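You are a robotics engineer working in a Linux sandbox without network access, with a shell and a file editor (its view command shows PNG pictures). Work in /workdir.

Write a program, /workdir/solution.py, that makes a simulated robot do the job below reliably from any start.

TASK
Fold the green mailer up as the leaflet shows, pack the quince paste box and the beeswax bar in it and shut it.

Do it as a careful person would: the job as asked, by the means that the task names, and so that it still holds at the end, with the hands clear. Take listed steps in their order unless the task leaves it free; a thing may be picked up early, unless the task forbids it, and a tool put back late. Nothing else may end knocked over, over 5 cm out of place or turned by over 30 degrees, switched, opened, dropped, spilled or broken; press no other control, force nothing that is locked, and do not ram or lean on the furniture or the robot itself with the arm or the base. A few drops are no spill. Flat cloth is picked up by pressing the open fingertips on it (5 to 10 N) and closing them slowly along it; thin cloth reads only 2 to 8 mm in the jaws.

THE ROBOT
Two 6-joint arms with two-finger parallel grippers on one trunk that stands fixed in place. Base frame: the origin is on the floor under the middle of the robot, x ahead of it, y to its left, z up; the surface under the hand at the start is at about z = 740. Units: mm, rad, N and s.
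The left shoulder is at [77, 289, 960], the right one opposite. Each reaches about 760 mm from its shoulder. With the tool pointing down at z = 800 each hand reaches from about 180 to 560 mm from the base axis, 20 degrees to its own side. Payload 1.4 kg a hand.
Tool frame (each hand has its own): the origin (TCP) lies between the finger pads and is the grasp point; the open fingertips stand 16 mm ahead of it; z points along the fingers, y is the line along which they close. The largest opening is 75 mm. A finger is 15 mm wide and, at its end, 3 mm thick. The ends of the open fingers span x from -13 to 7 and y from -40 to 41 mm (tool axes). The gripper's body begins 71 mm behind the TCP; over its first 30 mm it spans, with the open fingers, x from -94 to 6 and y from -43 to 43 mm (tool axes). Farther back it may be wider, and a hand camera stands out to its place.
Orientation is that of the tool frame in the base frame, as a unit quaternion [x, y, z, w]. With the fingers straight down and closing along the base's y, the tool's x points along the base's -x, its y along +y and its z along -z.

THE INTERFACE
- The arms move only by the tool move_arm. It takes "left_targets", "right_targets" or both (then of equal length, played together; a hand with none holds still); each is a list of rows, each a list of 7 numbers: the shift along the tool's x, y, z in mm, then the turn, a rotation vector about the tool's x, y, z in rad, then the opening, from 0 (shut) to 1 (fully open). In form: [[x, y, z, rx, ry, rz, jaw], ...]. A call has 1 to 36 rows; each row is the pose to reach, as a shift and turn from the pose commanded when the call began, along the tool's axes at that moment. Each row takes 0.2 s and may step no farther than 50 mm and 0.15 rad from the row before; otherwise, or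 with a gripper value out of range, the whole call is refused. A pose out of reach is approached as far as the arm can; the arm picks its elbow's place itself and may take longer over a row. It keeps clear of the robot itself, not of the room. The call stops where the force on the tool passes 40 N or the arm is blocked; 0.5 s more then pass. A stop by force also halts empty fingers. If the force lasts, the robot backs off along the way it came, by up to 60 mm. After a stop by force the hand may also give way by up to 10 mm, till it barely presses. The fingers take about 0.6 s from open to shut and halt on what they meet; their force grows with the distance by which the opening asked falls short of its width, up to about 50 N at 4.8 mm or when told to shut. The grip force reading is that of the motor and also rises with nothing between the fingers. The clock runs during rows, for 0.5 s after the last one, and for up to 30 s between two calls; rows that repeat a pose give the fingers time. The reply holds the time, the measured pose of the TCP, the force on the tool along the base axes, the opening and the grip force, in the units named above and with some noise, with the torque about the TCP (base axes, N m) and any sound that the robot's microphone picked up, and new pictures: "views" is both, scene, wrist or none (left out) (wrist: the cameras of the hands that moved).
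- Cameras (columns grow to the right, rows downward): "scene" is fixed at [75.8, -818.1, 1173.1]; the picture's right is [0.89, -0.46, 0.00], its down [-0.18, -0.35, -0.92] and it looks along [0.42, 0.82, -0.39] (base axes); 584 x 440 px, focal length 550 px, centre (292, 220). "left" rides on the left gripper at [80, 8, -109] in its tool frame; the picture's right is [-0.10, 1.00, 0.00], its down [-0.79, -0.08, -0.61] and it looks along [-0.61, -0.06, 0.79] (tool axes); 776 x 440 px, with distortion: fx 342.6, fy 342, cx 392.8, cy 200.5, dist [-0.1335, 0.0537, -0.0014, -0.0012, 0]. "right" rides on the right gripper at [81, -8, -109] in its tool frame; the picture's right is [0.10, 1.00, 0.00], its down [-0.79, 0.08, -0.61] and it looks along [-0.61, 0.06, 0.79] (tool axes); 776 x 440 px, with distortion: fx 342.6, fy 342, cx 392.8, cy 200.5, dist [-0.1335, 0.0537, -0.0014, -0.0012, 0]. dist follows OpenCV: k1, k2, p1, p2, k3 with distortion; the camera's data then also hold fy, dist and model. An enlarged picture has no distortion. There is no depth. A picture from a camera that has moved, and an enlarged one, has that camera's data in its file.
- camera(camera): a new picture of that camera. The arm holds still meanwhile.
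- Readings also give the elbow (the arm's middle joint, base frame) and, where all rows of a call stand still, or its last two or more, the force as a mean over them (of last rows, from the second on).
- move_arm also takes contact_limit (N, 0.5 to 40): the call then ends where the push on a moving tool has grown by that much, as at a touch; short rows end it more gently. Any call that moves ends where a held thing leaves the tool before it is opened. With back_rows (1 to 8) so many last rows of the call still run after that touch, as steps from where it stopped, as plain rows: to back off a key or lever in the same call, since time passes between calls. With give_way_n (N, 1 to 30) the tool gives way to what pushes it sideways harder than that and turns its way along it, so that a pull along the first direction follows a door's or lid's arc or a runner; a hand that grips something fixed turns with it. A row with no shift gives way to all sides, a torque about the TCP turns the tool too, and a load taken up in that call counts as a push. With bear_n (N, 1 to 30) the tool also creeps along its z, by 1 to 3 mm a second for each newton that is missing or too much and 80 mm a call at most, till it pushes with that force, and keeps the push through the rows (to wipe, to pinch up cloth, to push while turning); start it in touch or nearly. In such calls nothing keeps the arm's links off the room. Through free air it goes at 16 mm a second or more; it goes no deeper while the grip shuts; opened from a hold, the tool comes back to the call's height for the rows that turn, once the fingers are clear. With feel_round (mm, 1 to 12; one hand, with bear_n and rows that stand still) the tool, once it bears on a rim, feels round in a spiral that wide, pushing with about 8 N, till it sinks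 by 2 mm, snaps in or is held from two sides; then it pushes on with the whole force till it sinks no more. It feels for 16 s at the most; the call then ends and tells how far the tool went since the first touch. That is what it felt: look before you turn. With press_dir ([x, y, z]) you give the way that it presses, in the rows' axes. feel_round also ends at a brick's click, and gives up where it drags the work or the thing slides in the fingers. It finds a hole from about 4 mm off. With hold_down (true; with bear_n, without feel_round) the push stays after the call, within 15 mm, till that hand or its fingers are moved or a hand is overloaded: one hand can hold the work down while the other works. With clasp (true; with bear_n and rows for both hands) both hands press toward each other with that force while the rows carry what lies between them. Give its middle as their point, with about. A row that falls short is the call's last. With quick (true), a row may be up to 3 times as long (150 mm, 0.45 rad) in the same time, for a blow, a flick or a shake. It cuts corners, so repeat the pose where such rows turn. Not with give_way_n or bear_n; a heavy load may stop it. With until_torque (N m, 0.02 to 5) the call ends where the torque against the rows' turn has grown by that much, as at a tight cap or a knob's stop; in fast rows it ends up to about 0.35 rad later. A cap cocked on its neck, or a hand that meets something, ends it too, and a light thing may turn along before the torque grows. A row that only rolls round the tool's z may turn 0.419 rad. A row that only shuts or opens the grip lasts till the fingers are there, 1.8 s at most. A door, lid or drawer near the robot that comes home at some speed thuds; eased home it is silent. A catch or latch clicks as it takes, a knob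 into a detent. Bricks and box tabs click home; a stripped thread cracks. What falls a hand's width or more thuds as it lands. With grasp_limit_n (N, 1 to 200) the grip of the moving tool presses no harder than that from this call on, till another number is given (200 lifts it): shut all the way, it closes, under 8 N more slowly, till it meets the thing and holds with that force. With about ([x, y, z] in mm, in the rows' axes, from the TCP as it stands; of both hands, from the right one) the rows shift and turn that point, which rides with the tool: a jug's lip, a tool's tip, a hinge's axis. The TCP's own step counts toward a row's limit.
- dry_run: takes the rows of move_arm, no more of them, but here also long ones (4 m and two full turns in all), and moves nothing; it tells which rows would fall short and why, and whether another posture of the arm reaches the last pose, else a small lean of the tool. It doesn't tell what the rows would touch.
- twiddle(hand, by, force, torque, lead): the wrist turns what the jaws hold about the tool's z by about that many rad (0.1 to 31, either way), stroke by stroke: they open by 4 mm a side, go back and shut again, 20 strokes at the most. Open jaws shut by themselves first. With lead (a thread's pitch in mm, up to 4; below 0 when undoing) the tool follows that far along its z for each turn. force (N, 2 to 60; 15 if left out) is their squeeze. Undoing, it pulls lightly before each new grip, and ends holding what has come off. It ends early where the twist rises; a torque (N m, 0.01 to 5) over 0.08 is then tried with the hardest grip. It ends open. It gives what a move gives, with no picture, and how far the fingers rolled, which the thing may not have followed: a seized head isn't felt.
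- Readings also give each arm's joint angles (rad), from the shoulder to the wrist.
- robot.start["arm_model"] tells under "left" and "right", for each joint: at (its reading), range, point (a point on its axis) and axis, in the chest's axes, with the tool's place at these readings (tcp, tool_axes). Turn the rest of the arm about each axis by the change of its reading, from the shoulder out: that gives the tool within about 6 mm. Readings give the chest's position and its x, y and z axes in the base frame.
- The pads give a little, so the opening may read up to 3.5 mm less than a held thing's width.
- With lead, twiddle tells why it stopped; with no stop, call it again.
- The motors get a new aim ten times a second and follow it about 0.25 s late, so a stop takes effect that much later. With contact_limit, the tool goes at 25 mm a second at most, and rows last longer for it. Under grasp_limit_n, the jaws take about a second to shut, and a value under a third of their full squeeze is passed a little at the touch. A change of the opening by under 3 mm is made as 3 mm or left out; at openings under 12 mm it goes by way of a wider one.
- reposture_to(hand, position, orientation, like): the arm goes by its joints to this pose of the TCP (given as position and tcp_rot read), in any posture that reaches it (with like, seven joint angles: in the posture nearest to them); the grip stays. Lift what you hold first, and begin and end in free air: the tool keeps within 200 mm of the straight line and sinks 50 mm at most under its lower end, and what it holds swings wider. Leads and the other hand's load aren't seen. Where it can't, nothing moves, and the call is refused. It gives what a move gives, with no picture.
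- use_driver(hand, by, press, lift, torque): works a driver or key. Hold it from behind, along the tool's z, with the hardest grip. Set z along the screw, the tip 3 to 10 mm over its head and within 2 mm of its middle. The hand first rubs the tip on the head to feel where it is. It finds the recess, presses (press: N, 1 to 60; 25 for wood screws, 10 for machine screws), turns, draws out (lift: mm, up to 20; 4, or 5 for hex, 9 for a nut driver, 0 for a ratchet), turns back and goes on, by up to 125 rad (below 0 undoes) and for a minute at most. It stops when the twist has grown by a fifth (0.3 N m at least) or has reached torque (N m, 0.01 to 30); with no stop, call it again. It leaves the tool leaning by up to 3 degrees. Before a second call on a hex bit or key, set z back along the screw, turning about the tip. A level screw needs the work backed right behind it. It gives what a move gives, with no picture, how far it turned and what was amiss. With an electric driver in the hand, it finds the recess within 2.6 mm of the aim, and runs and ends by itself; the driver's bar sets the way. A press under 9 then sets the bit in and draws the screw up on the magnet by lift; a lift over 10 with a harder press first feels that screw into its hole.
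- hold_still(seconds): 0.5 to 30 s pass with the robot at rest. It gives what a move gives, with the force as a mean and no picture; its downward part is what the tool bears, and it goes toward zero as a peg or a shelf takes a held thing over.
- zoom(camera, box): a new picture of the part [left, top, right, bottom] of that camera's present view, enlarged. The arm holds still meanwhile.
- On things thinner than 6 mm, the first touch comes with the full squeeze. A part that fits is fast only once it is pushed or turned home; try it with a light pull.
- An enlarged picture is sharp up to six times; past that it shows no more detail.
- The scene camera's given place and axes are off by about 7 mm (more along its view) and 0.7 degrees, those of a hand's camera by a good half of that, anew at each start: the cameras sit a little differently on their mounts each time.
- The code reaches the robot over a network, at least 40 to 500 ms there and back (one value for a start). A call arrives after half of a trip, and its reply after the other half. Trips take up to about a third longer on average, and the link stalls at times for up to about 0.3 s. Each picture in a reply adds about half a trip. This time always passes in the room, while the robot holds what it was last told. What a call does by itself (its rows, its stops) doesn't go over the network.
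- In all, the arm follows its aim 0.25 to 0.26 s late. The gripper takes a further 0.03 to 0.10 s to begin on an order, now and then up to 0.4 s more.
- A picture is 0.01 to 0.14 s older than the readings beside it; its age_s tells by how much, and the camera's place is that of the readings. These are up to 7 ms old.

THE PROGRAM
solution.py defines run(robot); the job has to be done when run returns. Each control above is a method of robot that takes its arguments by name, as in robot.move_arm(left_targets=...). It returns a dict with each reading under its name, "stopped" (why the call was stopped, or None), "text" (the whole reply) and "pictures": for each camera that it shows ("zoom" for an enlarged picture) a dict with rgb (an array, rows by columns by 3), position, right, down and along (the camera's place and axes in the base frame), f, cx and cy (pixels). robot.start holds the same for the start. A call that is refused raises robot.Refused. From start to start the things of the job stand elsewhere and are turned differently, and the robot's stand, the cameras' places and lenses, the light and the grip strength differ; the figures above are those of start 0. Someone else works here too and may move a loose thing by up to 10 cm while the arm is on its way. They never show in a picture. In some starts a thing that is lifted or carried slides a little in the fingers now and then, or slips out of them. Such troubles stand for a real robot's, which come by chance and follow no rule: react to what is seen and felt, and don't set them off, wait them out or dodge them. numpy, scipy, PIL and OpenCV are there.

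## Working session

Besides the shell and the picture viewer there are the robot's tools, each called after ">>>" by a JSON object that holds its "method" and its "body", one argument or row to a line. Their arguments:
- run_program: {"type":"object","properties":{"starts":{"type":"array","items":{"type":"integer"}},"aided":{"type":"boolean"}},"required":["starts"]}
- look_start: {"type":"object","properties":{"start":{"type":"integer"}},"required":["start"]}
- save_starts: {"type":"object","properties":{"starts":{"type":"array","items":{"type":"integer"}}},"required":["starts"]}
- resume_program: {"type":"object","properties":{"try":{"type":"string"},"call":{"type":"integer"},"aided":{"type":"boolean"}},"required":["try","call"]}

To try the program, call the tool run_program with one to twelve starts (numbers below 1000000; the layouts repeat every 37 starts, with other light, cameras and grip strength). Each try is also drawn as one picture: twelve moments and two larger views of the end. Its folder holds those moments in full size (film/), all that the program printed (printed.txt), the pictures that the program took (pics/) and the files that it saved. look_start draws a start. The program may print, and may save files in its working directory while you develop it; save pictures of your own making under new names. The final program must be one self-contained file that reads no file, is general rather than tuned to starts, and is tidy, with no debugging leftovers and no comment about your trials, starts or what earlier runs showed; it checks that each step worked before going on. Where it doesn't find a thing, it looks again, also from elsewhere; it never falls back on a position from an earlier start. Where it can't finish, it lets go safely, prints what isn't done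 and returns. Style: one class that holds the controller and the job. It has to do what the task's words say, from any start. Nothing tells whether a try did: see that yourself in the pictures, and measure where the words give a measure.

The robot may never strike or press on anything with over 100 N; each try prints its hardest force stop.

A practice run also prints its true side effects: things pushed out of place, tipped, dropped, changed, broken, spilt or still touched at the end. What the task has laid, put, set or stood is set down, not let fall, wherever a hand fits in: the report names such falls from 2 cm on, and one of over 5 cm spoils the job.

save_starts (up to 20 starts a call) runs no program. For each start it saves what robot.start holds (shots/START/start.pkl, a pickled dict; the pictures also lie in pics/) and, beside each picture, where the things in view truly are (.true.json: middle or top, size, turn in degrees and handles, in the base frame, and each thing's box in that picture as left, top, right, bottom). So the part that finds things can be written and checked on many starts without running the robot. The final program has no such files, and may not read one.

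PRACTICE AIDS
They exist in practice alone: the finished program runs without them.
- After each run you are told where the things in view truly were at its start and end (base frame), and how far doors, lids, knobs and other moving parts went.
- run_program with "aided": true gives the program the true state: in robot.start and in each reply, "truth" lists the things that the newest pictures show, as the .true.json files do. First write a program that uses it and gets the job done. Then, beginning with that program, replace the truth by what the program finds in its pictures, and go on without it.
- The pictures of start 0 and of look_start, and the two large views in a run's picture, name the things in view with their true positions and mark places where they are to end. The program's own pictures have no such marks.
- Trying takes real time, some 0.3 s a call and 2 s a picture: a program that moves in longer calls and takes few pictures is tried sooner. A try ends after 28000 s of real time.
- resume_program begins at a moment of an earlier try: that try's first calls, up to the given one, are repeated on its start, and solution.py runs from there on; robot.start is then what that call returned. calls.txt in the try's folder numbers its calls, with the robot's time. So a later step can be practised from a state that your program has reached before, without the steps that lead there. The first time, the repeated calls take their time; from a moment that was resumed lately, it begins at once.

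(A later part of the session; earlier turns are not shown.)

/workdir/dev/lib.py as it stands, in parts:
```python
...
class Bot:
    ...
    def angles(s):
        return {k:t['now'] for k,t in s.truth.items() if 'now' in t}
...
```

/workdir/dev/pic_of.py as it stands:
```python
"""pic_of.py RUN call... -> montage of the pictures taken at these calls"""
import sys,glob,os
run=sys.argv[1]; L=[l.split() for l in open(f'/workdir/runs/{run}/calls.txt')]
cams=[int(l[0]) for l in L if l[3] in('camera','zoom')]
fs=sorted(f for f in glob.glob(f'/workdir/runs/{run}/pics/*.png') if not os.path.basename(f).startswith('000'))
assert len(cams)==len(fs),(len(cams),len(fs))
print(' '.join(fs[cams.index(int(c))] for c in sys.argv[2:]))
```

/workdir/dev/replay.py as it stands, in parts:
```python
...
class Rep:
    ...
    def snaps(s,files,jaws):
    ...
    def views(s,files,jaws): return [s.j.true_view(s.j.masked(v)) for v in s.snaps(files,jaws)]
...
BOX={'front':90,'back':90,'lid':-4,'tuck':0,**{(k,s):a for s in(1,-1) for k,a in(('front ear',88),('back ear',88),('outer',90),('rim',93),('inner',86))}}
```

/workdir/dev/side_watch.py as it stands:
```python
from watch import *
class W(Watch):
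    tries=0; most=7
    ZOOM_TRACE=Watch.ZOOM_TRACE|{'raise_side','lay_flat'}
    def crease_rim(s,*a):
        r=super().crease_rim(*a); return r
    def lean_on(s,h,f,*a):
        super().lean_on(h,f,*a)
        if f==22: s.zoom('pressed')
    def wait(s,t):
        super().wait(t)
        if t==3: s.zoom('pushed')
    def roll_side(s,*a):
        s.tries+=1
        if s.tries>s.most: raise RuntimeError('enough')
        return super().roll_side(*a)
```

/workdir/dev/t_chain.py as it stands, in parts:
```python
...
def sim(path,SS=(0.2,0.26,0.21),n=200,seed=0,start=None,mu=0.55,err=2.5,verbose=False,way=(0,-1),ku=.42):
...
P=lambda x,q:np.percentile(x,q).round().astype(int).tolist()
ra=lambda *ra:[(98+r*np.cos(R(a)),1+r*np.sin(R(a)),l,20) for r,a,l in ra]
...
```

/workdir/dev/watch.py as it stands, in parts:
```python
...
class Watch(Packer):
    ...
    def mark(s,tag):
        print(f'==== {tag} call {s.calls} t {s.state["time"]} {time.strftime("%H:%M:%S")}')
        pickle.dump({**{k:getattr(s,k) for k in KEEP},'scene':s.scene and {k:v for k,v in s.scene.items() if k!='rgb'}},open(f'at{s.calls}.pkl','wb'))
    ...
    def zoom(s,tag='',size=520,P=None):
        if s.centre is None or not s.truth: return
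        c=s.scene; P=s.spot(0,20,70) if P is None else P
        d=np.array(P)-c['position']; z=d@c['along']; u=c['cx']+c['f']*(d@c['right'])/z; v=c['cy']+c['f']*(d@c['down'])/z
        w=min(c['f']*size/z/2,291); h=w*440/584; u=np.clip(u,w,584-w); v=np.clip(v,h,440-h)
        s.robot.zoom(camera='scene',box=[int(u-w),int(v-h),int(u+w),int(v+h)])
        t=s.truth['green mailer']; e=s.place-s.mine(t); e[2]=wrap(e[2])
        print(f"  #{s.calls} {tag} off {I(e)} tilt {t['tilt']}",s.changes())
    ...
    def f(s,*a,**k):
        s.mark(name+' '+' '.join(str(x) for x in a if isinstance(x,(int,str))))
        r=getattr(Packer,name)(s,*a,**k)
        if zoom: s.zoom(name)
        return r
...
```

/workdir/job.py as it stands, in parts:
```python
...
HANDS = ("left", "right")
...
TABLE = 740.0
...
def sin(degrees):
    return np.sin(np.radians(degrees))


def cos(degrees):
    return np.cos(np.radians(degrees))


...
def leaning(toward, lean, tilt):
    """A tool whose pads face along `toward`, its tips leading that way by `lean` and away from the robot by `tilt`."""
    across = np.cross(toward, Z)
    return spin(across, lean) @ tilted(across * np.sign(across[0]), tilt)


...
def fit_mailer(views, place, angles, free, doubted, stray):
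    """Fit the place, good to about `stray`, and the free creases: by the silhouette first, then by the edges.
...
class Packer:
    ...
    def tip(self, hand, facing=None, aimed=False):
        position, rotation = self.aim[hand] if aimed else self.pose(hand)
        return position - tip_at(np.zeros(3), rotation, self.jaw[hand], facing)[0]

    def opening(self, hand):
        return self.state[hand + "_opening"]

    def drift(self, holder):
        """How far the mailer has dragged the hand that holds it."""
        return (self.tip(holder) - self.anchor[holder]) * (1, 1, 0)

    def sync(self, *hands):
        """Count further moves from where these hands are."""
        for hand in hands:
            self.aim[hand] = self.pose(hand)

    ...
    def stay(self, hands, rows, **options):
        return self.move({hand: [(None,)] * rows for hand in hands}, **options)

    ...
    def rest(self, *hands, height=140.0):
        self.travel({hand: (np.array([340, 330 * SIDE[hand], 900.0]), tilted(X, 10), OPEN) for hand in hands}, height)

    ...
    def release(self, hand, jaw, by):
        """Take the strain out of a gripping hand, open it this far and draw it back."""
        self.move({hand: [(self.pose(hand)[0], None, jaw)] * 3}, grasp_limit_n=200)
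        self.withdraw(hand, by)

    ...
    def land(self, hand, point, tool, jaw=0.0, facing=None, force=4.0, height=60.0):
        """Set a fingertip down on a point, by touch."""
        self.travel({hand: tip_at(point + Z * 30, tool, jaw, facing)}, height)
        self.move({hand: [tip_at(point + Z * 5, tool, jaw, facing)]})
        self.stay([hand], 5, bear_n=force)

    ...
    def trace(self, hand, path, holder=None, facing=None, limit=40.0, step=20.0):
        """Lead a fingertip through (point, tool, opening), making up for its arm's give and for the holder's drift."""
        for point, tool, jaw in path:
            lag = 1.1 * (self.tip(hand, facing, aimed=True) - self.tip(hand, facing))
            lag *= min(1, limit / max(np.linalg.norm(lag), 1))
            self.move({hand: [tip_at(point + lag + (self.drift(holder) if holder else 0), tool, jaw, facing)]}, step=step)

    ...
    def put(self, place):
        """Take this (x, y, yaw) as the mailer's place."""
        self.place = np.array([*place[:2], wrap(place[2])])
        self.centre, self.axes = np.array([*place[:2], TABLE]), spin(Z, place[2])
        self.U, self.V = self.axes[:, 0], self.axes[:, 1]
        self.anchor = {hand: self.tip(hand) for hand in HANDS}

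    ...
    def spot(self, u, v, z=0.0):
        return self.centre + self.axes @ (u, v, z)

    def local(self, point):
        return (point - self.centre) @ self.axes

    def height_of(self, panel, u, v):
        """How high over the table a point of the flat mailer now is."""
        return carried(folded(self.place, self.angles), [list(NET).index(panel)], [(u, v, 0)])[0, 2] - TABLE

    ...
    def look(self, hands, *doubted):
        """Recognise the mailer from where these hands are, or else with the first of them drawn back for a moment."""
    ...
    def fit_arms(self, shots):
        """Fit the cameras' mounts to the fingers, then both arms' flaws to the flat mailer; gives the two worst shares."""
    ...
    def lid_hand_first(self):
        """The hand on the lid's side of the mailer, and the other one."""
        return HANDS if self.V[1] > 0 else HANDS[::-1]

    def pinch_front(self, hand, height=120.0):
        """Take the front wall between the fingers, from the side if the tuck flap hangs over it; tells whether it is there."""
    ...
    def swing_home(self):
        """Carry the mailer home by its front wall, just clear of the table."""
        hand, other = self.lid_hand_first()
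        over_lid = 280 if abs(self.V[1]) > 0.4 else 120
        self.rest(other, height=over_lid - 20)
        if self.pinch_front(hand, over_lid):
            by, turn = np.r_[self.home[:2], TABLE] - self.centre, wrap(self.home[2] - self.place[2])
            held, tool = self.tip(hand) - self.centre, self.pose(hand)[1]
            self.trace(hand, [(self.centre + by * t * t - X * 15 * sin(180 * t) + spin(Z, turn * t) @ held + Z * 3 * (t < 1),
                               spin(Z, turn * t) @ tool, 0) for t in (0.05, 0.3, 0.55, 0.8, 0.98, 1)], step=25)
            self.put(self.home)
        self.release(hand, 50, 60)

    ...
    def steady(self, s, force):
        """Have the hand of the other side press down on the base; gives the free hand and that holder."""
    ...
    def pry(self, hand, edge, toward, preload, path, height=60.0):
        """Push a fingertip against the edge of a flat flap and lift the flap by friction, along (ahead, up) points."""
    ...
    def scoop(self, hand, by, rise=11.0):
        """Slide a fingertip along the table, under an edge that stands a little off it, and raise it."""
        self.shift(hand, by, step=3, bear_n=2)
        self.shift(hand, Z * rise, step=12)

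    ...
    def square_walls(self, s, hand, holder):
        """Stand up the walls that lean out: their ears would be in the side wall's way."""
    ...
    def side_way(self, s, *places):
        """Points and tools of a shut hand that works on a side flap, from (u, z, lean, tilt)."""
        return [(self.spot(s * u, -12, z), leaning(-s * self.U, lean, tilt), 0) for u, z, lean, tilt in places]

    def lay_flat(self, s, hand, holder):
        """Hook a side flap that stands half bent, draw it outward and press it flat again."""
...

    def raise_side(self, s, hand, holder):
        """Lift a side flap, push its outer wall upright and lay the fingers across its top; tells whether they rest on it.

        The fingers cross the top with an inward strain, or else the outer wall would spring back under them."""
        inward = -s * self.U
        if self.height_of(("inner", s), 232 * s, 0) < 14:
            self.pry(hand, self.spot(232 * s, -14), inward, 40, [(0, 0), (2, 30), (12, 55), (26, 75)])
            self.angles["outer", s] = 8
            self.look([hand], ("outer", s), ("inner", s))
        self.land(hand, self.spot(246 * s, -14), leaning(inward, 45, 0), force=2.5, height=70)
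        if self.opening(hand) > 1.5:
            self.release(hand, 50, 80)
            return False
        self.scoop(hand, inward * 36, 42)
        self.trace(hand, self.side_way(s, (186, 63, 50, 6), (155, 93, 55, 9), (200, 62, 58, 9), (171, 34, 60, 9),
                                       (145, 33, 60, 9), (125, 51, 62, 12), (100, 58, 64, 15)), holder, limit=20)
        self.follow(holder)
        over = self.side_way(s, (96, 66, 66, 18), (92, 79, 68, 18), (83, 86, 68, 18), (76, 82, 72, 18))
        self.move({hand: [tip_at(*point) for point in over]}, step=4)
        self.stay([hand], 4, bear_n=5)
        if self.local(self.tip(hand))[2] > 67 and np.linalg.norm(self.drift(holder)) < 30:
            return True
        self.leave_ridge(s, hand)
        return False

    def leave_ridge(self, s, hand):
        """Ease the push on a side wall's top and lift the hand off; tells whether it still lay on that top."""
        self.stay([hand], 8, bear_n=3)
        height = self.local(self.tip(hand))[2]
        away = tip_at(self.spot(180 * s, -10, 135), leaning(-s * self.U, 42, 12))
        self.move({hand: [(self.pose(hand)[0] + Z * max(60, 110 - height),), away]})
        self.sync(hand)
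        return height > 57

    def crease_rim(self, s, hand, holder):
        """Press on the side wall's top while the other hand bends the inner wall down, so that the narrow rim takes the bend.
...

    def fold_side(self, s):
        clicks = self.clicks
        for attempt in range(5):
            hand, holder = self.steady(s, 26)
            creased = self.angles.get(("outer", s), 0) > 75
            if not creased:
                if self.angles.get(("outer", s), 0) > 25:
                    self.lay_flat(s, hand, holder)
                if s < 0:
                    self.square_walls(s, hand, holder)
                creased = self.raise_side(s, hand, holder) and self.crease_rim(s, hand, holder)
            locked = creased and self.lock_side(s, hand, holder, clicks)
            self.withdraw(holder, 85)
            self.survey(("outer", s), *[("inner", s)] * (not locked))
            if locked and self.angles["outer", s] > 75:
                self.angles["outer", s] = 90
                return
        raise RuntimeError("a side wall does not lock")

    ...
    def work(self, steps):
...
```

```bash
cd /workdir; cat > /tmp/c7.py <<'E'
import sys; sys.path.insert(0,'/workdir/dev')
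from t_chain import *
def path(r,r0,lim=20,l=(55,58,60,62)):
    return pre+ra((r0+5,30,l[0]),(r0+7,50,l[1]),((r0+7+r)/2,70,l[2]))+[(104,r,l[3],20),(91,r-2,66,20),(82,(r+77)/2,70,lim),(78,77,72,lim)]
one=pre+[(186,63,50,20),(155,93,55,20),(200,62,58,20),(171,34,60,20),(145,33,60,20),(125,51,62,20),(100,58,64,20)]
alts={'old':old,'c':one+[(96,66,66,0),(92,79,68,0),(83,86,68,0),(76,82,72,0)],'96/78':path(96,78),'92/78':path(92,78),'96/82':path(96,82),'88/74':path(88,74)}
ku=float(sys.argv[1]); SS=eval(sys.argv[2])
for k in sys.argv[3:] or alts:
    out=sim(alts[k],SS,ku=ku,n=150,start=(0,3,17))
    M=np.max([o[3] for o in out[3:-2]],0); F=np.max([o[4] for o in out[3:-2]],0)
    print(ku,SS,k,'bad',(out[-1][0][:,0]<78).mean().round(3),'before press',P(out[-2][0][:,0],(2,10,50)),P(out[-2][0][:,1],(5,50,95)),P(out[-2][0][:,2],(5,50,95)),'z',P(out[-2][1][:,1],(2,50)),'M',np.percentile(M,(50,95)).round(2),'F',P(F,(50,95)),'rim',P(out[-1][0][:,1],(5,50)),'tip u',P(out[-1][1][:,0],(5,50,95)),flush=True)
E
time (python3 /tmp/c7.py 1.0 "(0.2,0.26,0.21)" > /tmp/a1 & python3 /tmp/c7.py 1.0 "(0.12,0.26,0.2)" > /tmp/a2; wait); cat /tmp/a1 /tmp/a2
```

```text
1.0 (0.2, 0.26, 0.21) old bad 0.627 before press [55, 57, 64] [12, 26, 73] [26, 44, 97] z [70, 75] M [0.18 0.57] F [3, 3] rim [19, 59] tip u [82, 91, 95]
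1.0 (0.2, 0.26, 0.21) c bad 0.0 before press [90, 90, 90] [16, 20, 28] [29, 33, 40] z [83, 84] M [1.15 1.69] F [7, 13] rim [27, 56] tip u [75, 76, 77]
1.0 (0.2, 0.26, 0.21) 96/78 bad 0.24 before press [78, 81, 88] [14, 27, 51] [29, 37, 69] z [77, 84] M [0.43 0.5 ] F [4, 5] rim [22, 56] tip u [75, 78, 81]
1.0 (0.2, 0.26, 0.21) 92/78 bad 0.007 before press [84, 89, 90] [14, 26, 41] [29, 34, 55] z [79, 84] M [0.39 0.46] F [4, 5] rim [23, 57] tip u [73, 76, 78]
1.0 (0.2, 0.26, 0.21) 96/82 bad 0.193 before press [79, 81, 89] [14, 26, 47] [29, 36, 68] z [77, 84] M [0.38 0.45] F [4, 5] rim [22, 56] tip u [75, 77, 81]
1.0 (0.2, 0.26, 0.21) 88/74 bad 0.0 before press [90, 90, 90] [17, 31, 42] [29, 34, 49] z [80, 82] M [0.4  0.48] F [4, 8] rim [27, 59] tip u [71, 73, 76]
1.0 (0.12, 0.26, 0.2) old bad 0.0 before press [87, 90, 90] [11, 15, 26] [26, 30, 47] z [82, 84] M [0.18 0.87] F [2, 4] rim [18, 46] tip u [81, 83, 86]
1.0 (0.12, 0.26, 0.2) c bad 0.0 before press [90, 90, 90] [16, 19, 28] [29, 34, 41] z [83, 84] M [0.94 1.69] F [7, 13] rim [25, 51] tip u [74, 75, 77]
1.0 (0.12, 0.26, 0.2) 96/78 bad 0.0 before press [88, 90, 90] [13, 21, 36] [29, 36, 59] z [81, 85] M [0.36 0.41] F [3, 3] rim [19, 49] tip u [74, 76, 77]
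1.0 (0.12, 0.26, 0.2) 92/78 bad 0.0 before press [90, 90, 90] [14, 24, 37] [29, 35, 54] z [80, 84] M [0.34 0.4 ] F [3, 4] rim [20, 51] tip u [73, 75, 77]
1.0 (0.12, 0.26, 0.2) 96/82 bad 0.0 before press [88, 90, 90] [13, 21, 36] [29, 36, 59] z [81, 85] M [0.34 0.39] F [2, 3] rim [19, 49] tip u [74, 76, 77]
1.0 (0.12, 0.26, 0.2) 88/74 bad 0.0 before press [90, 90, 90] [16, 28, 41] [30, 35, 51] z [79, 82] M [0.35 0.41] F [3, 7] rim [24, 55] tip u [71, 73, 75]
real	2m19.833s
user	4m32.652s
sys	0m0.094s
```

```bash
cd /workdir; python3 - <<'E'
s=open('job.py').read()
a=s.index('    def raise_side(self'); b=s.index('    def leave_ridge')
s=s[:a]+'''    def raise_side(self, s, hand, holder, higher):
        """Push a side flap upright and lay the fingers across its top; tells whether they rest on it.

        The fingertip takes the flap just beyond the rim and slides outward on it, which keeps it from buckling."""
        inward = -s * self.U
        if self.height_of(("inner", s), 232 * s, 0) < 14:
            self.pry(hand, self.spot(232 * s, -14), inward, 40, [(0, 0), (2, 30), (12, 55), (26, 75)])
            self.angles["outer", s] = 8
            self.look([hand], ("outer", s), ("inner", s))
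        self.land(hand, self.spot(246 * s, -14), leaning(inward, 45, 0), force=2.5, height=70)
        if self.opening(hand) > 1.5:
            self.release(hand, 50, 80)
            return False
        self.scoop(hand, inward * 36, 42)
        arc = [(98 + (r + higher) * cos(a), 1 + (r + higher) * sin(a), 52 + a / 9, a / 6)
               for r, a in ((83, 30), (85, 50), (88.5, 70), (91, 86), (89, 94.5))]
        self.trace(hand, self.side_way(s, *arc, (83, 84 + higher / 2, 70, 18), (79, 77, 72, 18)), holder, limit=20)
        self.stay([hand], 4, bear_n=5)
        if self.local(self.tip(hand))[2] > 67 and np.linalg.norm(self.drift(holder)) < 30:
            return True
        self.leave_ridge(s, hand)
        return False

'''+s[b:]
old=s[s.index('    def fold_side(self'):s.index('            locked = creased and')]
new='''    def fold_side(self, s):
        """Fold and lock one side wall. A flap that buckled is next pushed lower down, one that stayed straight higher up."""
        clicks, higher = self.clicks, 0
        self.angles.update({(name, s): 0 for name in ("outer", "rim", "inner")})
        for attempt in range(5):
            hand, holder = self.steady(s, 26)
            creased = self.angles["outer", s] > 75
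            if not creased:
                if self.angles["outer", s] > 25:
                    higher += 5 if self.angles["rim", s] + self.angles["inner", s] < 55 else -4
                    self.lay_flat(s, hand, holder)
                if s < 0:
                    self.square_walls(s, hand, holder)
                creased = self.raise_side(s, hand, holder, higher) and self.crease_rim(s, hand, holder)
'''
s=s.replace(old,new)
old=s[s.index('        hand, other = self.lid_hand_first()\n        over_lid'):s.index('            by, turn = np.r_[self.home[:2], TABLE]')]
new='''        nearer_first = HANDS if self.spot(0, -61)[1] > 0 else HANDS[::-1]
        hand, other = nearer_first if self.V[0] > 0.7 else self.lid_hand_first()
        height = 280 if abs(self.V[1]) > 0.4 else 165
        self.rest(other, height=height - 20)
        if self.pinch_front(hand, height):
'''
s=s.replace(old,new)
open('job.py','w').write(s)
E
diff dev/job_092.py job.py; grep -n '"outer"\|"inner"\|"rim"\|self.angles and\|self.angles = {}' job.py | cut -c1-150; sed -n 1,60p runs/092_start69/calls.txt | awk '{printf "%s:%s ", $1,substr($4,1,1)}'; awk '$4=="camera"{printf "%s ", $1}' runs/092_start69/calls.txt
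```

```text
987,990c987,991
<         hand, other = self.lid_hand_first()
<         over_lid = 280 if abs(self.V[1]) > 0.4 else 120
<         self.rest(other, height=over_lid - 20)
<         if self.pinch_front(hand, over_lid):
---
>         nearer_first = HANDS if self.spot(0, -61)[1] > 0 else HANDS[::-1]
>         hand, other = nearer_first if self.V[0] > 0.7 else self.lid_hand_first()
>         height = 280 if abs(self.V[1]) > 0.4 else 165
>         self.rest(other, height=height - 20)
>         if self.pinch_front(hand, height):
1216,1217c1217,1218
<     def raise_side(self, s, hand, holder):
<         """Lift a side flap, push its outer wall upright and lay the fingers across its top; tells whether they rest on it.
---
>     def raise_side(self, s, hand, holder, higher):
>         """Push a side flap upright and lay the fingers across its top; tells whether they rest on it.
1219c1220
<         The fingers cross the top with an inward strain, or else the outer wall would spring back under them."""
---
>         The fingertip takes the flap just beyond the rim and slides outward on it, which keeps it from buckling."""
1230,1234c1231,1233
<         self.trace(hand, self.side_way(s, (186, 63, 50, 6), (155, 93, 55, 9), (200, 62, 58, 9), (171, 34, 60, 9),
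<                                        (145, 33, 60, 9), (125, 51, 62, 12), (100, 58, 64, 15)), holder, limit=20)
<         self.follow(holder)
<         over = self.side_way(s, (96, 66, 66, 18), (92, 79, 68, 18), (83, 86, 68, 18), (76, 82, 72, 18))
<         self.move({hand: [tip_at(*point) for point in over]}, step=4)
---
>         arc = [(98 + (r + higher) * cos(a), 1 + (r + higher) * sin(a), 52 + a / 9, a / 6)
>                for r, a in ((83, 30), (85, 50), (88.5, 70), (91, 86), (89, 94.5))]
>         self.trace(hand, self.side_way(s, *arc, (83, 84 + higher / 2, 70, 18), (79, 77, 72, 18)), holder, limit=20)
1304c1303,1305
<         clicks = self.clicks
---
>         """Fold and lock one side wall. A flap that buckled is next pushed lower down, one that stayed straight higher up."""
>         clicks, higher = self.clicks, 0
>         self.angles.update({(name, s): 0 for name in ("outer", "rim", "inner")})
1307c1308
<             creased = self.angles.get(("outer", s), 0) > 75
---
>             creased = self.angles["outer", s] > 75
1309c1310,1311
<                 if self.angles.get(("outer", s), 0) > 25:
---
>                 if self.angles["outer", s] > 25:
>                     higher += 5 if self.angles["rim", s] + self.angles["inner", s] < 55 else -4
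1313c1315
<                 creased = self.raise_side(s, hand, holder) and self.crease_rim(s, hand, holder)
---
>                 creased = self.raise_side(s, hand, holder, higher) and self.crease_rim(s, hand, holder)
166:                ("outer", "base", [(98.2, -60), (163.3, -60), (163.3, 60), (98.2, 60)]),
167:                ("rim", ("outer", s), [(163.3, -56), (170.2, -56), (170.2, 56), (163.3, 56)]),
168:                ("inner", ("rim", s), [(170.2, -55), (232, -53.5), (232, 53.5), (170.2, 55)])):
486:        self.angles = {}
853:            if self.angles and abs(point[1] - self.centre[1]) < 180:
1089:            self.angles = {}
1214:        self.angles.update({(name, s): 15 for name in ("outer", "rim", "inner")})
1215:        self.side_look(s, ("outer", s), ("inner", s))
1222:        if self.height_of(("inner", s), 232 * s, 0) < 14:
1224:            self.angles["outer", s] = 8
1225:            self.look([hand], ("outer", s), ("inner", s))
1267:        self.angles.update({("outer", s): 52, ("rim", s): 55 * stayed, ("inner", s): 25})
1268:        self.side_look(s, ("outer", s), ("inner", s))
1269:        return stayed and self.angles["outer", s] > 35
1296:                self.angles.update({("outer", s): 90, ("rim", s): 93, ("inner", s): 86})
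1305:        self.angles.update({(name, s): 0 for name in ("outer", "rim", "inner")})
1308:            creased = self.angles["outer", s] > 75
1310:                if self.angles["outer", s] > 25:
1311:                    higher += 5 if self.angles["rim", s] + self.angles["inner", s] < 55 else -4
1318:            self.survey(("outer", s), *[("inner", s)] * (not locked))
1319:            if locked and self.angles["outer", s] > 75:
1320:                self.angles["outer", s] = 90
1:m 2:m 3:c 4:c 5:m 6:m 7:c 8:c 9:m 10:m 11:c 12:c 13:m 14:m 15:c 16:c 17:m 18:c 19:m 20:m 21:m 22:m 23:m 24:m 25:m 26:m 27:m 28:c 29:c 30:m 31:c 32:m 33:m 34:m 35:m 36:m 37:m 38:m 39:m 40:m 41:c 42:m 43:m 44:m 45:m 46:m 47:m 48:m 49:m 50:m 51:c 52:c 53:m 54:c 55:m 56:m 57:m 58:m 59:m 60:m 3 4 7 8 11 12 15 16 18 28 29 31 41 51 52 54 65 66 74 75 83 84 87 88 91 92 95 96 99 100 102 103 116 133 141 166 167 169 170 173 174 188 189 191 192 220 235 236 264 279 280 302 309 342 366 367 369 370 387 420 424 425 427 428 431 432 435 436 438 444 445 448 449 451 460 461 464 465 476 477 480 481 483 492 493 496 497 499 508 509 
```

```bash
cd /workdir; cat > /tmp/mk.py <<'E'
import sys; sys.path.insert(0,'/workdir/dev')
from replay import *
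import subprocess
run='092_start69'; r=Rep(run,69)
P=lambda *c: subprocess.check_output(['python3','/workdir/dev/pic_of.py',run,*map(str,c)]).decode().split()
sh=[]
for c in (87,91,95,99): sh+=r.snaps(P(c,c+1),75)
print(r.j.fit_arms(sh),r.j.place)
an={**BOX,'front':88,'back':88,('outer',1):39,('rim',1):0,('inner',1):16}
for c in (366,424,431):
    a=dict(an)
    if c==366: a.update({('outer',1):0,('inner',1):0})
    v=r.views(P(c,c+1),75); f=fit_mailer(v,np.array([450,30,-90.]),a,['front','back','lid',('outer',1),('inner',1)],[],55); print(c,f)
    j=r.j; place=f[1]
    d=dict(flaws=j.flaws,mount=j.mount,place=place,home=np.array([425,0,-90.]),angles={**a,**f[2]},loose=('front','back','lid'),parked={'quince paste box':(np.array([435,460,740.]),0.),'beeswax bar':(np.array([435,-460,740.]),0.)},clicks=2)
    pickle.dump(d,open(f'/workdir/runs/{run}/at{c+1}.pkl','wb'))
E
python3 /tmp/mk.py
cat > solution.py <<'E'
import sys
sys.path.insert(0,'/workdir/dev')
from side_watch import *
class S(W):
    first=None
    def steady(s,*a):
        if s.first: s.angles.update(s.first); s.first=None
        return super().steady(*a)
    def lay_flat(s,*a):
        s.mark('lay_flat'); super().lay_flat(*a)
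def run(robot):
    j=S(robot,('092_start69',425)); j.sync(*HANDS); j.put(j.place); j.first=dict(j.angles)
    j.work([('side',lambda: j.fold_side(1))]); j.zoom('end')
E
python3 dev/t_fake.py 2>&1 | tail -12
```

```text
calib (np.float64(0.532258064516129), np.float64(0.825))
(np.float64(0.7419354838709677), np.float64(0.8146341463414634)) [365.5  -3.2 178.9]
366 (np.float64(0.7713068181818182), array([435.2,  -8.9, -98.9]), {'front': np.float64(88.67163837172711), 'back': np.float64(86.9959549347078), 'lid': np.float64(-0.1826193833194445), ('outer', 1): np.float64(-0.6329306972427009), ('inner', 1): np.float64(1.1115356968327594)})
424 (np.float64(0.8722397476340694), array([454.3,  34.4, -94.2]), {'front': np.float64(88.1020388912006), 'back': np.float64(89.65810942355034), 'lid': np.float64(-2.4519079805124444), ('outer', 1): np.float64(50.67640051373719), ('inner', 1): np.float64(15.890263465538588)})
431 (np.float64(0.8666666666666667), array([456.1,  34.7, -94.5]), {'front': np.float64(87.90775956122), 'back': np.float64(89.40232103251111), 'lid': np.float64(-2.4324889712241777), ('outer', 1): np.float64(47.42943773989548), ('inner', 1): np.float64(21.72645578959375)})
fold the wings 419 calls 718 s 69 pics
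shut the lid 446 calls 781 s 72 pics
clear a place for the mailer 27 calls 47 s 6 pics
fold the front wall 57 calls 94 s 10 pics
fold the back wall 87 calls 161 s 15 pics
turn the mailer 102 calls 188 s 19 pics
fold the ears 180 calls 314 s 25 pics
fold the side walls 304 calls 530 s 38 pics
pack the goods 340 calls 588 s 54 pics
crease the tuck flap 367 calls 632 s 59 pics
fold the wings 419 calls 717 s 69 pics
shut the lid 446 calls 781 s 72 pics
```

>>> {"method": "resume_program", "body": {
  "try": "092_start69",
  "call": 425,
  "aided": true
}}

```text
start 69: the program crashed; ended at 869 s after 43 calls; force stops 1, the hardest at 40 N; side effects: farm box is still touched; farm box right inner is still touched; picture: runs/094_start69/film.png
truly, at the start (base frame, mm): green mailer middle [368.0, 160.0, 741.0], turned 132.0 degrees; quince paste box middle [429.0, 478.0, 749.0], turned 153.0 degrees; green mailer inside top [365.0, 157.0, 743.0], turned 132.0 degrees; beeswax bar middle [469.0, -291.0, 749.0], turned 172.0 degrees; green mailer right front ear middle [353.0, 310.0, 741.0], turned to -0.0 degrees (shut 90.0, open 0.0); green mailer right outer wall middle [280.0, 256.0, 741.0], turned to -0.0 degrees (shut 90.0, open 0.0); green mailer right wall top middle [255.0, 283.0, 741.0], turned to 0.0 degrees (shut 90.0, open 0.0); green mailer front wall middle [435.0, 221.0, 741.0], turned to 0.0 degrees (shut 90.0, open 0.0); green mailer right inner wall middle [232.0, 309.0, 741.0], turned to 0.0 degrees (shut 90.0, open 0.0); green mailer right back ear middle [220.0, 188.0, 741.0], turned to 0.0 degrees (shut 90.0, open 0.0); green mailer back wall middle [300.0, 98.0, 741.0], turned to -0.0 degrees (shut 90.0, open 0.0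); green mailer left front ear middle [516.0, 131.0, 741.0], turned to -0.0 degrees (shut 90.0, open 0.0); green mailer right lid wing middle [159.0, 119.0, 741.0], turned to 0.0 degrees (shut 90.0, open 0.0); green mailer left outer wall middle [456.0, 63.0, 741.0], turned to -0.0 degrees (shut 90.0, open 0.0); green mailer lid middle [234.0, 37.0, 741.0], turned to -0.0 degrees (shut 90.0, open 0.0); green mailer left back ear middle [383.0, 9.0, 741.0], turned to 0.0 degrees (shut 90.0, open 0.0)
truly, at the end (base frame, mm): green mailer middle [422.0, 5.0, 741.0], turned -90.0 degrees; quince paste box middle [432.0, 462.0, 749.0], turned 180.0 degrees; green mailer inside top [426.0, 5.0, 743.0], turned -90.0 degrees; beeswax bar middle [440.0, -450.0, 749.0], turned -180.0 degrees; green mailer right inner wall middle [422.0, -197.0, 743.0], turned to 6.8 degrees (shut 90.0, open 0.0); green mailer left inner wall middle [422.0, 97.0, 774.0], turned to 86.7 degrees (shut 90.0, open 0.0); green mailer left front ear middle [390.0, 101.0, 773.0], turned to 89.5 degrees (shut 90.0, open 0.0); green mailer left outer wall middle [423.0, 104.0, 774.0], turned to 89.6 degrees (shut 90.0, open 0.0); green mailer right wall top middle [422.0, -161.0, 742.0], turned to -3.9 degrees (shut 90.0, open 0.0); green mailer left wall top middle [422.0, 101.0, 806.0], turned to 92.7 degrees (shut 90.0, open 0.0); green mailer front wall middle [363.0, 6.0, 774.0], turned to 89.6 degrees (shut 90.0, open 0.0); green mailer right outer wall middle [422.0, -126.0, 742.0], turned to 0.3 degrees (shut 90.0, open 0.0); green mailer back wall middle [482.0, 5.0, 774.0], turned to 88.9 degrees (shut 90.0, open 0.0); green mailer right front ear middle [389.0, -90.0, 773.0], turned to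 87.9 degrees (shut 90.0, open 0.0); green mailer right back ear middle [455.0, -89.0, 773.0], turned to 90.5 degrees (shut 90.0, open 0.0); green mailer left lid wing middle [485.0, 116.0, 864.0], turned to 0.7 degrees (shut 90.0, open 0.0)
truly, parts that move: green mailer right front ear turns from 90 (shut) to 0 (open) degrees: -0 at the start, -35.7 to 153.1 on the way, 87.9 at the end; green mailer right outer wall turns from 90 (shut) to 0 (open) degrees: -0 at the start, -0 to 91 on the way, 0.3 at the end; green mailer right wall top turns from 90 (shut) to 0 (open) degrees: 0 at the start, -3.9 to 10.2 on the way, -3.9 at the end; green mailer front wall turns from 90 (shut) to 0 (open) degrees: 0 at the start, 0 to 150.1 on the way, 89.6 at the end; green mailer right inner wall turns from 90 (shut) to 0 (open) degrees: 0 at the start, -0.1 to 34.5 on the way, 6.8 at the end; green mailer right back ear turns from 90 (shut) to 0 (open) degrees: 0 at the start, -44.5 to 158.9 on the way, 90.5 at the end; green mailer back wall turns from 90 (shut) to 0 (open) degrees: -0 at the start, -0 to 152.1 on the way, 88.9 at the end; green mailer left front ear turns from 90 (shut) to 0 (open) degrees: -0 at the start, -35.7 to 152.9 on the way, 89.5 at the end
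Traceback (most recent call last):
  File "solution.py", line 13, in run
    j.work([('side',lambda: j.fold_side(1))]); j.zoom('end')
    ~~~~~~^^^^^^^^^^^^^^^^^^^^^^^^^^^^^^^^^^^
  File "/workdir/job.py", line 1565, in work
    step()
    ~~~~^^
  File "solution.py", line 13, in <lambda>
    j.work([('side',lambda: j.fold_side(1))]); j.zoom('end')
                            ~~~~~~~~~~~^^^
  File "/workdir/dev/watch.py", line 110, in f
    r=getattr(Packer,name)(s,*a,**k)
  File "/workdir/job.py", line 1312, in fold_side
    self.lay_flat(s, hand, holder)
    ~~~~~~~~~~~~~^^^^^^^^^^^^^^^^^
  File "solution.py", line 10, in lay_flat
    s.mark('lay_flat'); super().lay_flat(*a)
                        ~~~~~~~~~~~~~~~~^^^^
  File "/workdir/job.py", line 1211, in lay_flat
    self.trace(hand, path[1:], holder, limit=20)
    ~~~~~~~~~~^^^^^^^^^^^^^^^^^^^^^^^^^^^^^^^^^^
  File "/workdir/dev/watch.py", line 86, in trace
    if s.ZOOM_TRACE & {sys._getframe(1).f_code.co_name}: s.zoom('traced')
                                                         ~~~~~~^^^^^^^^^^
  File "/workdir/dev/watch.py", line 71, in zoom
    d=np.array(P)-c['position']; z=d@c['along']; u=c['cx']+c['f']*(d@c['right'])/z; v=c['cy']+c['f']*(d@c['down'])/z
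                  ~^^^^^^^^^^^^
TypeError: 'NoneType' object is not subscriptable
```

```bash
cd /workdir; d=$(ls -dt runs/* | head -1); echo $d; cut -c1-200 $d/log.txt | tail -130
```

```text
runs/094_start69
==== fold_side 1 call 426 t 797.9 09:32:14
==== steady 1 26 call 426 t 797.9 09:32:14
  look01 r+l [0.77] [453, 34, -94] err [0, -4, 0] front=90(89) back=89(89) lid=-1(-1) | Ri=16 Lr=93 Lfe=90 Lo=90 Li=87 Ro=51 Rfe=88 Lbe=90 Rbe=90 front=89 back=89
  look02 l+r [0.87] [455, 34, -95] err [2, -4, -1] front=88(89) back=89(89) lid=-2(-1) | 
==== swing_home  call 433 t 807.2 09:32:29
  look03 l+r [0.79] [455, 33, -95] err [2, -5, -1] front=89(89) back=88(89) lid=-1(-1) | 
    at [-26, -61, 73] err [2, 0, 1] lag [-2, 0, -1] F [-3, -5, 0]
    at [-24, -62, 43] err [-1, -1, 2] lag [-1, 0, -3] F [0, 1, 1]
  pinch_front l [-25, -61, 42] lag [-1, 0, -2] F [-1, -1, 0] open 2.4
    at [-24, -63, 43] err [0, 1, -3] lag [0, -1, 0] F [3, 4, 0]
    at [-19, -78, 44] err [0, -2, -1] lag [0, 1, 1] F [1, 4, -1]
    at [-11, -88, 45] err [-1, -2, 0] lag [1, 3, 2] F [0, 1, -2]
    at [2, -87, 46] err [0, 3, 1] lag [1, 1, 1] F [-1, -1, 0]
    at [14, -91, 45] err [0, 0, 0] lag [1, 1, 1] F [-3, -4, 0]
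    at [15, -92, 44] err [-1, -1, 1] lag [2, 2, -1] F [0, 0, 2]
  look04 l+r [0.82] [423, 2, -90] err [1, -4, 0] front=88(90) back=89(89) lid=-2(-1) | 
  look05 r+l [0.79] [422, 1, -90] err [0, -5, 0] front=91(90) back=89(89) lid=-0(-1) | 
  lean l [-52, -14, 2] lag [1, 1, -6] F [-5, -7, 26] open 0.0
==== lay_flat call 461 t 857.1 09:33:23
    at [63, -11, 71] err [1, 1, 1] lag [-1, -1, -1] F [2, -3, 2] holder [-52, -14, 2] [-4, -5, 26]
    at [98, -11, 70] err [-3, 1, 0] lag [2, -2, 0] F [-2, 5, -1] holder [-52, -14, 2] [-4, -5, 25]
    at [132, -13, 63] err [2, 0, 1] lag [0, -2, -1] F [3, -3, 1] holder [-52, -14, 2] [-4, -5, 25]
    at [163, -13, 48] err [-2, -1, 0] lag [2, -1, -1] F [-1, 1, 2] holder [-52, -14, 2] [-4, -5, 25]
    at [198, -11, 26] err [2, 1, -2] lag [0, -2, 1] F [-1, 1, 1] holder [-52, -14, 2] [-4, -6, 25]
    at [215, -12, 10] err [1, 0, 2] lag [-1, -3, -1] F [-2, 1, -1] holder [-52, -14, 2] [-4, -5, 26]
```

```bash
cd /workdir && cat solution.py && wc -l job.py && diff dev/job_092.py job.py
```

```text
import sys
sys.path.insert(0,'/workdir/dev')
from side_watch import *
class S(W):
    first=None
    def steady(s,*a):
        if s.first: s.angles.update(s.first); s.first=None
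        return super().steady(*a)
    def lay_flat(s,*a):
        s.mark('lay_flat'); super().lay_flat(*a)
def run(robot):
    j=S(robot,('092_start69',425)); j.sync(*HANDS); j.put(j.place); j.first=dict(j.angles)
    j.work([('side',lambda: j.fold_side(1))]); j.zoom('end')
1576 job.py
987,990c987,991
<         hand, other = self.lid_hand_first()
<         over_lid = 280 if abs(self.V[1]) > 0.4 else 120
<         self.rest(other, height=over_lid - 20)
<         if self.pinch_front(hand, over_lid):
---
>         nearer_first = HANDS if self.spot(0, -61)[1] > 0 else HANDS[::-1]
>         hand, other = nearer_first if self.V[0] > 0.7 else self.lid_hand_first()
>         height = 280 if abs(self.V[1]) > 0.4 else 165
>         self.rest(other, height=height - 20)
>         if self.pinch_front(hand, height):
1216,1217c1217,1218
<     def raise_side(self, s, hand, holder):
<         """Lift a side flap, push its outer wall upright and lay the fingers across its top; tells whether they rest on it.
---
>     def raise_side(self, s, hand, holder, higher):
>         """Push a side flap upright and lay the fingers across its top; tells whether they rest on it.
1219c1220
<         The fingers cross the top with an inward strain, or else the outer wall would spring back under them."""
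---
>         The fingertip takes the flap just beyond the rim and slides outward on it, which keeps it from buckling."""
1230,1234c1231,1233
<         self.trace(hand, self.side_way(s, (186, 63, 50, 6), (155, 93, 55, 9), (200, 62, 58, 9), (171, 34, 60, 9),
<                                        (145, 33, 60, 9), (125, 51, 62, 12), (100, 58, 64, 15)), holder, limit=20)
<         self.follow(holder)
<         over = self.side_way(s, (96, 66, 66, 18), (92, 79, 68, 18), (83, 86, 68, 18), (76, 82, 72, 18))
<         self.move({hand: [tip_at(*point) for point in over]}, step=4)
---
>         arc = [(98 + (r + higher) * cos(a), 1 + (r + higher) * sin(a), 52 + a / 9, a / 6)
>                for r, a in ((83, 30), (85, 50), (88.5, 70), (91, 86), (89, 94.5))]
>         self.trace(hand, self.side_way(s, *arc, (83, 84 + higher / 2, 70, 18), (79, 77, 72, 18)), holder, limit=20)
1304c1303,1305
<         clicks = self.clicks
---
>         """Fold and lock one side wall. A flap that buckled is next pushed lower down, one that stayed straight higher up."""
>         clicks, higher = self.clicks, 0
>         self.angles.update({(name, s): 0 for name in ("outer", "rim", "inner")})
1307c1308
<             creased = self.angles.get(("outer", s), 0) > 75
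---
>             creased = self.angles["outer", s] > 75
1309c1310,1311
<                 if self.angles.get(("outer", s), 0) > 25:
---
>                 if self.angles["outer", s] > 25:
>                     higher += 5 if self.angles["rim", s] + self.angles["inner", s] < 55 else -4
1313c1315
<                 creased = self.raise_side(s, hand, holder) and self.crease_rim(s, hand, holder)
---
>                 creased = self.raise_side(s, hand, holder, higher) and self.crease_rim(s, hand, holder)
```

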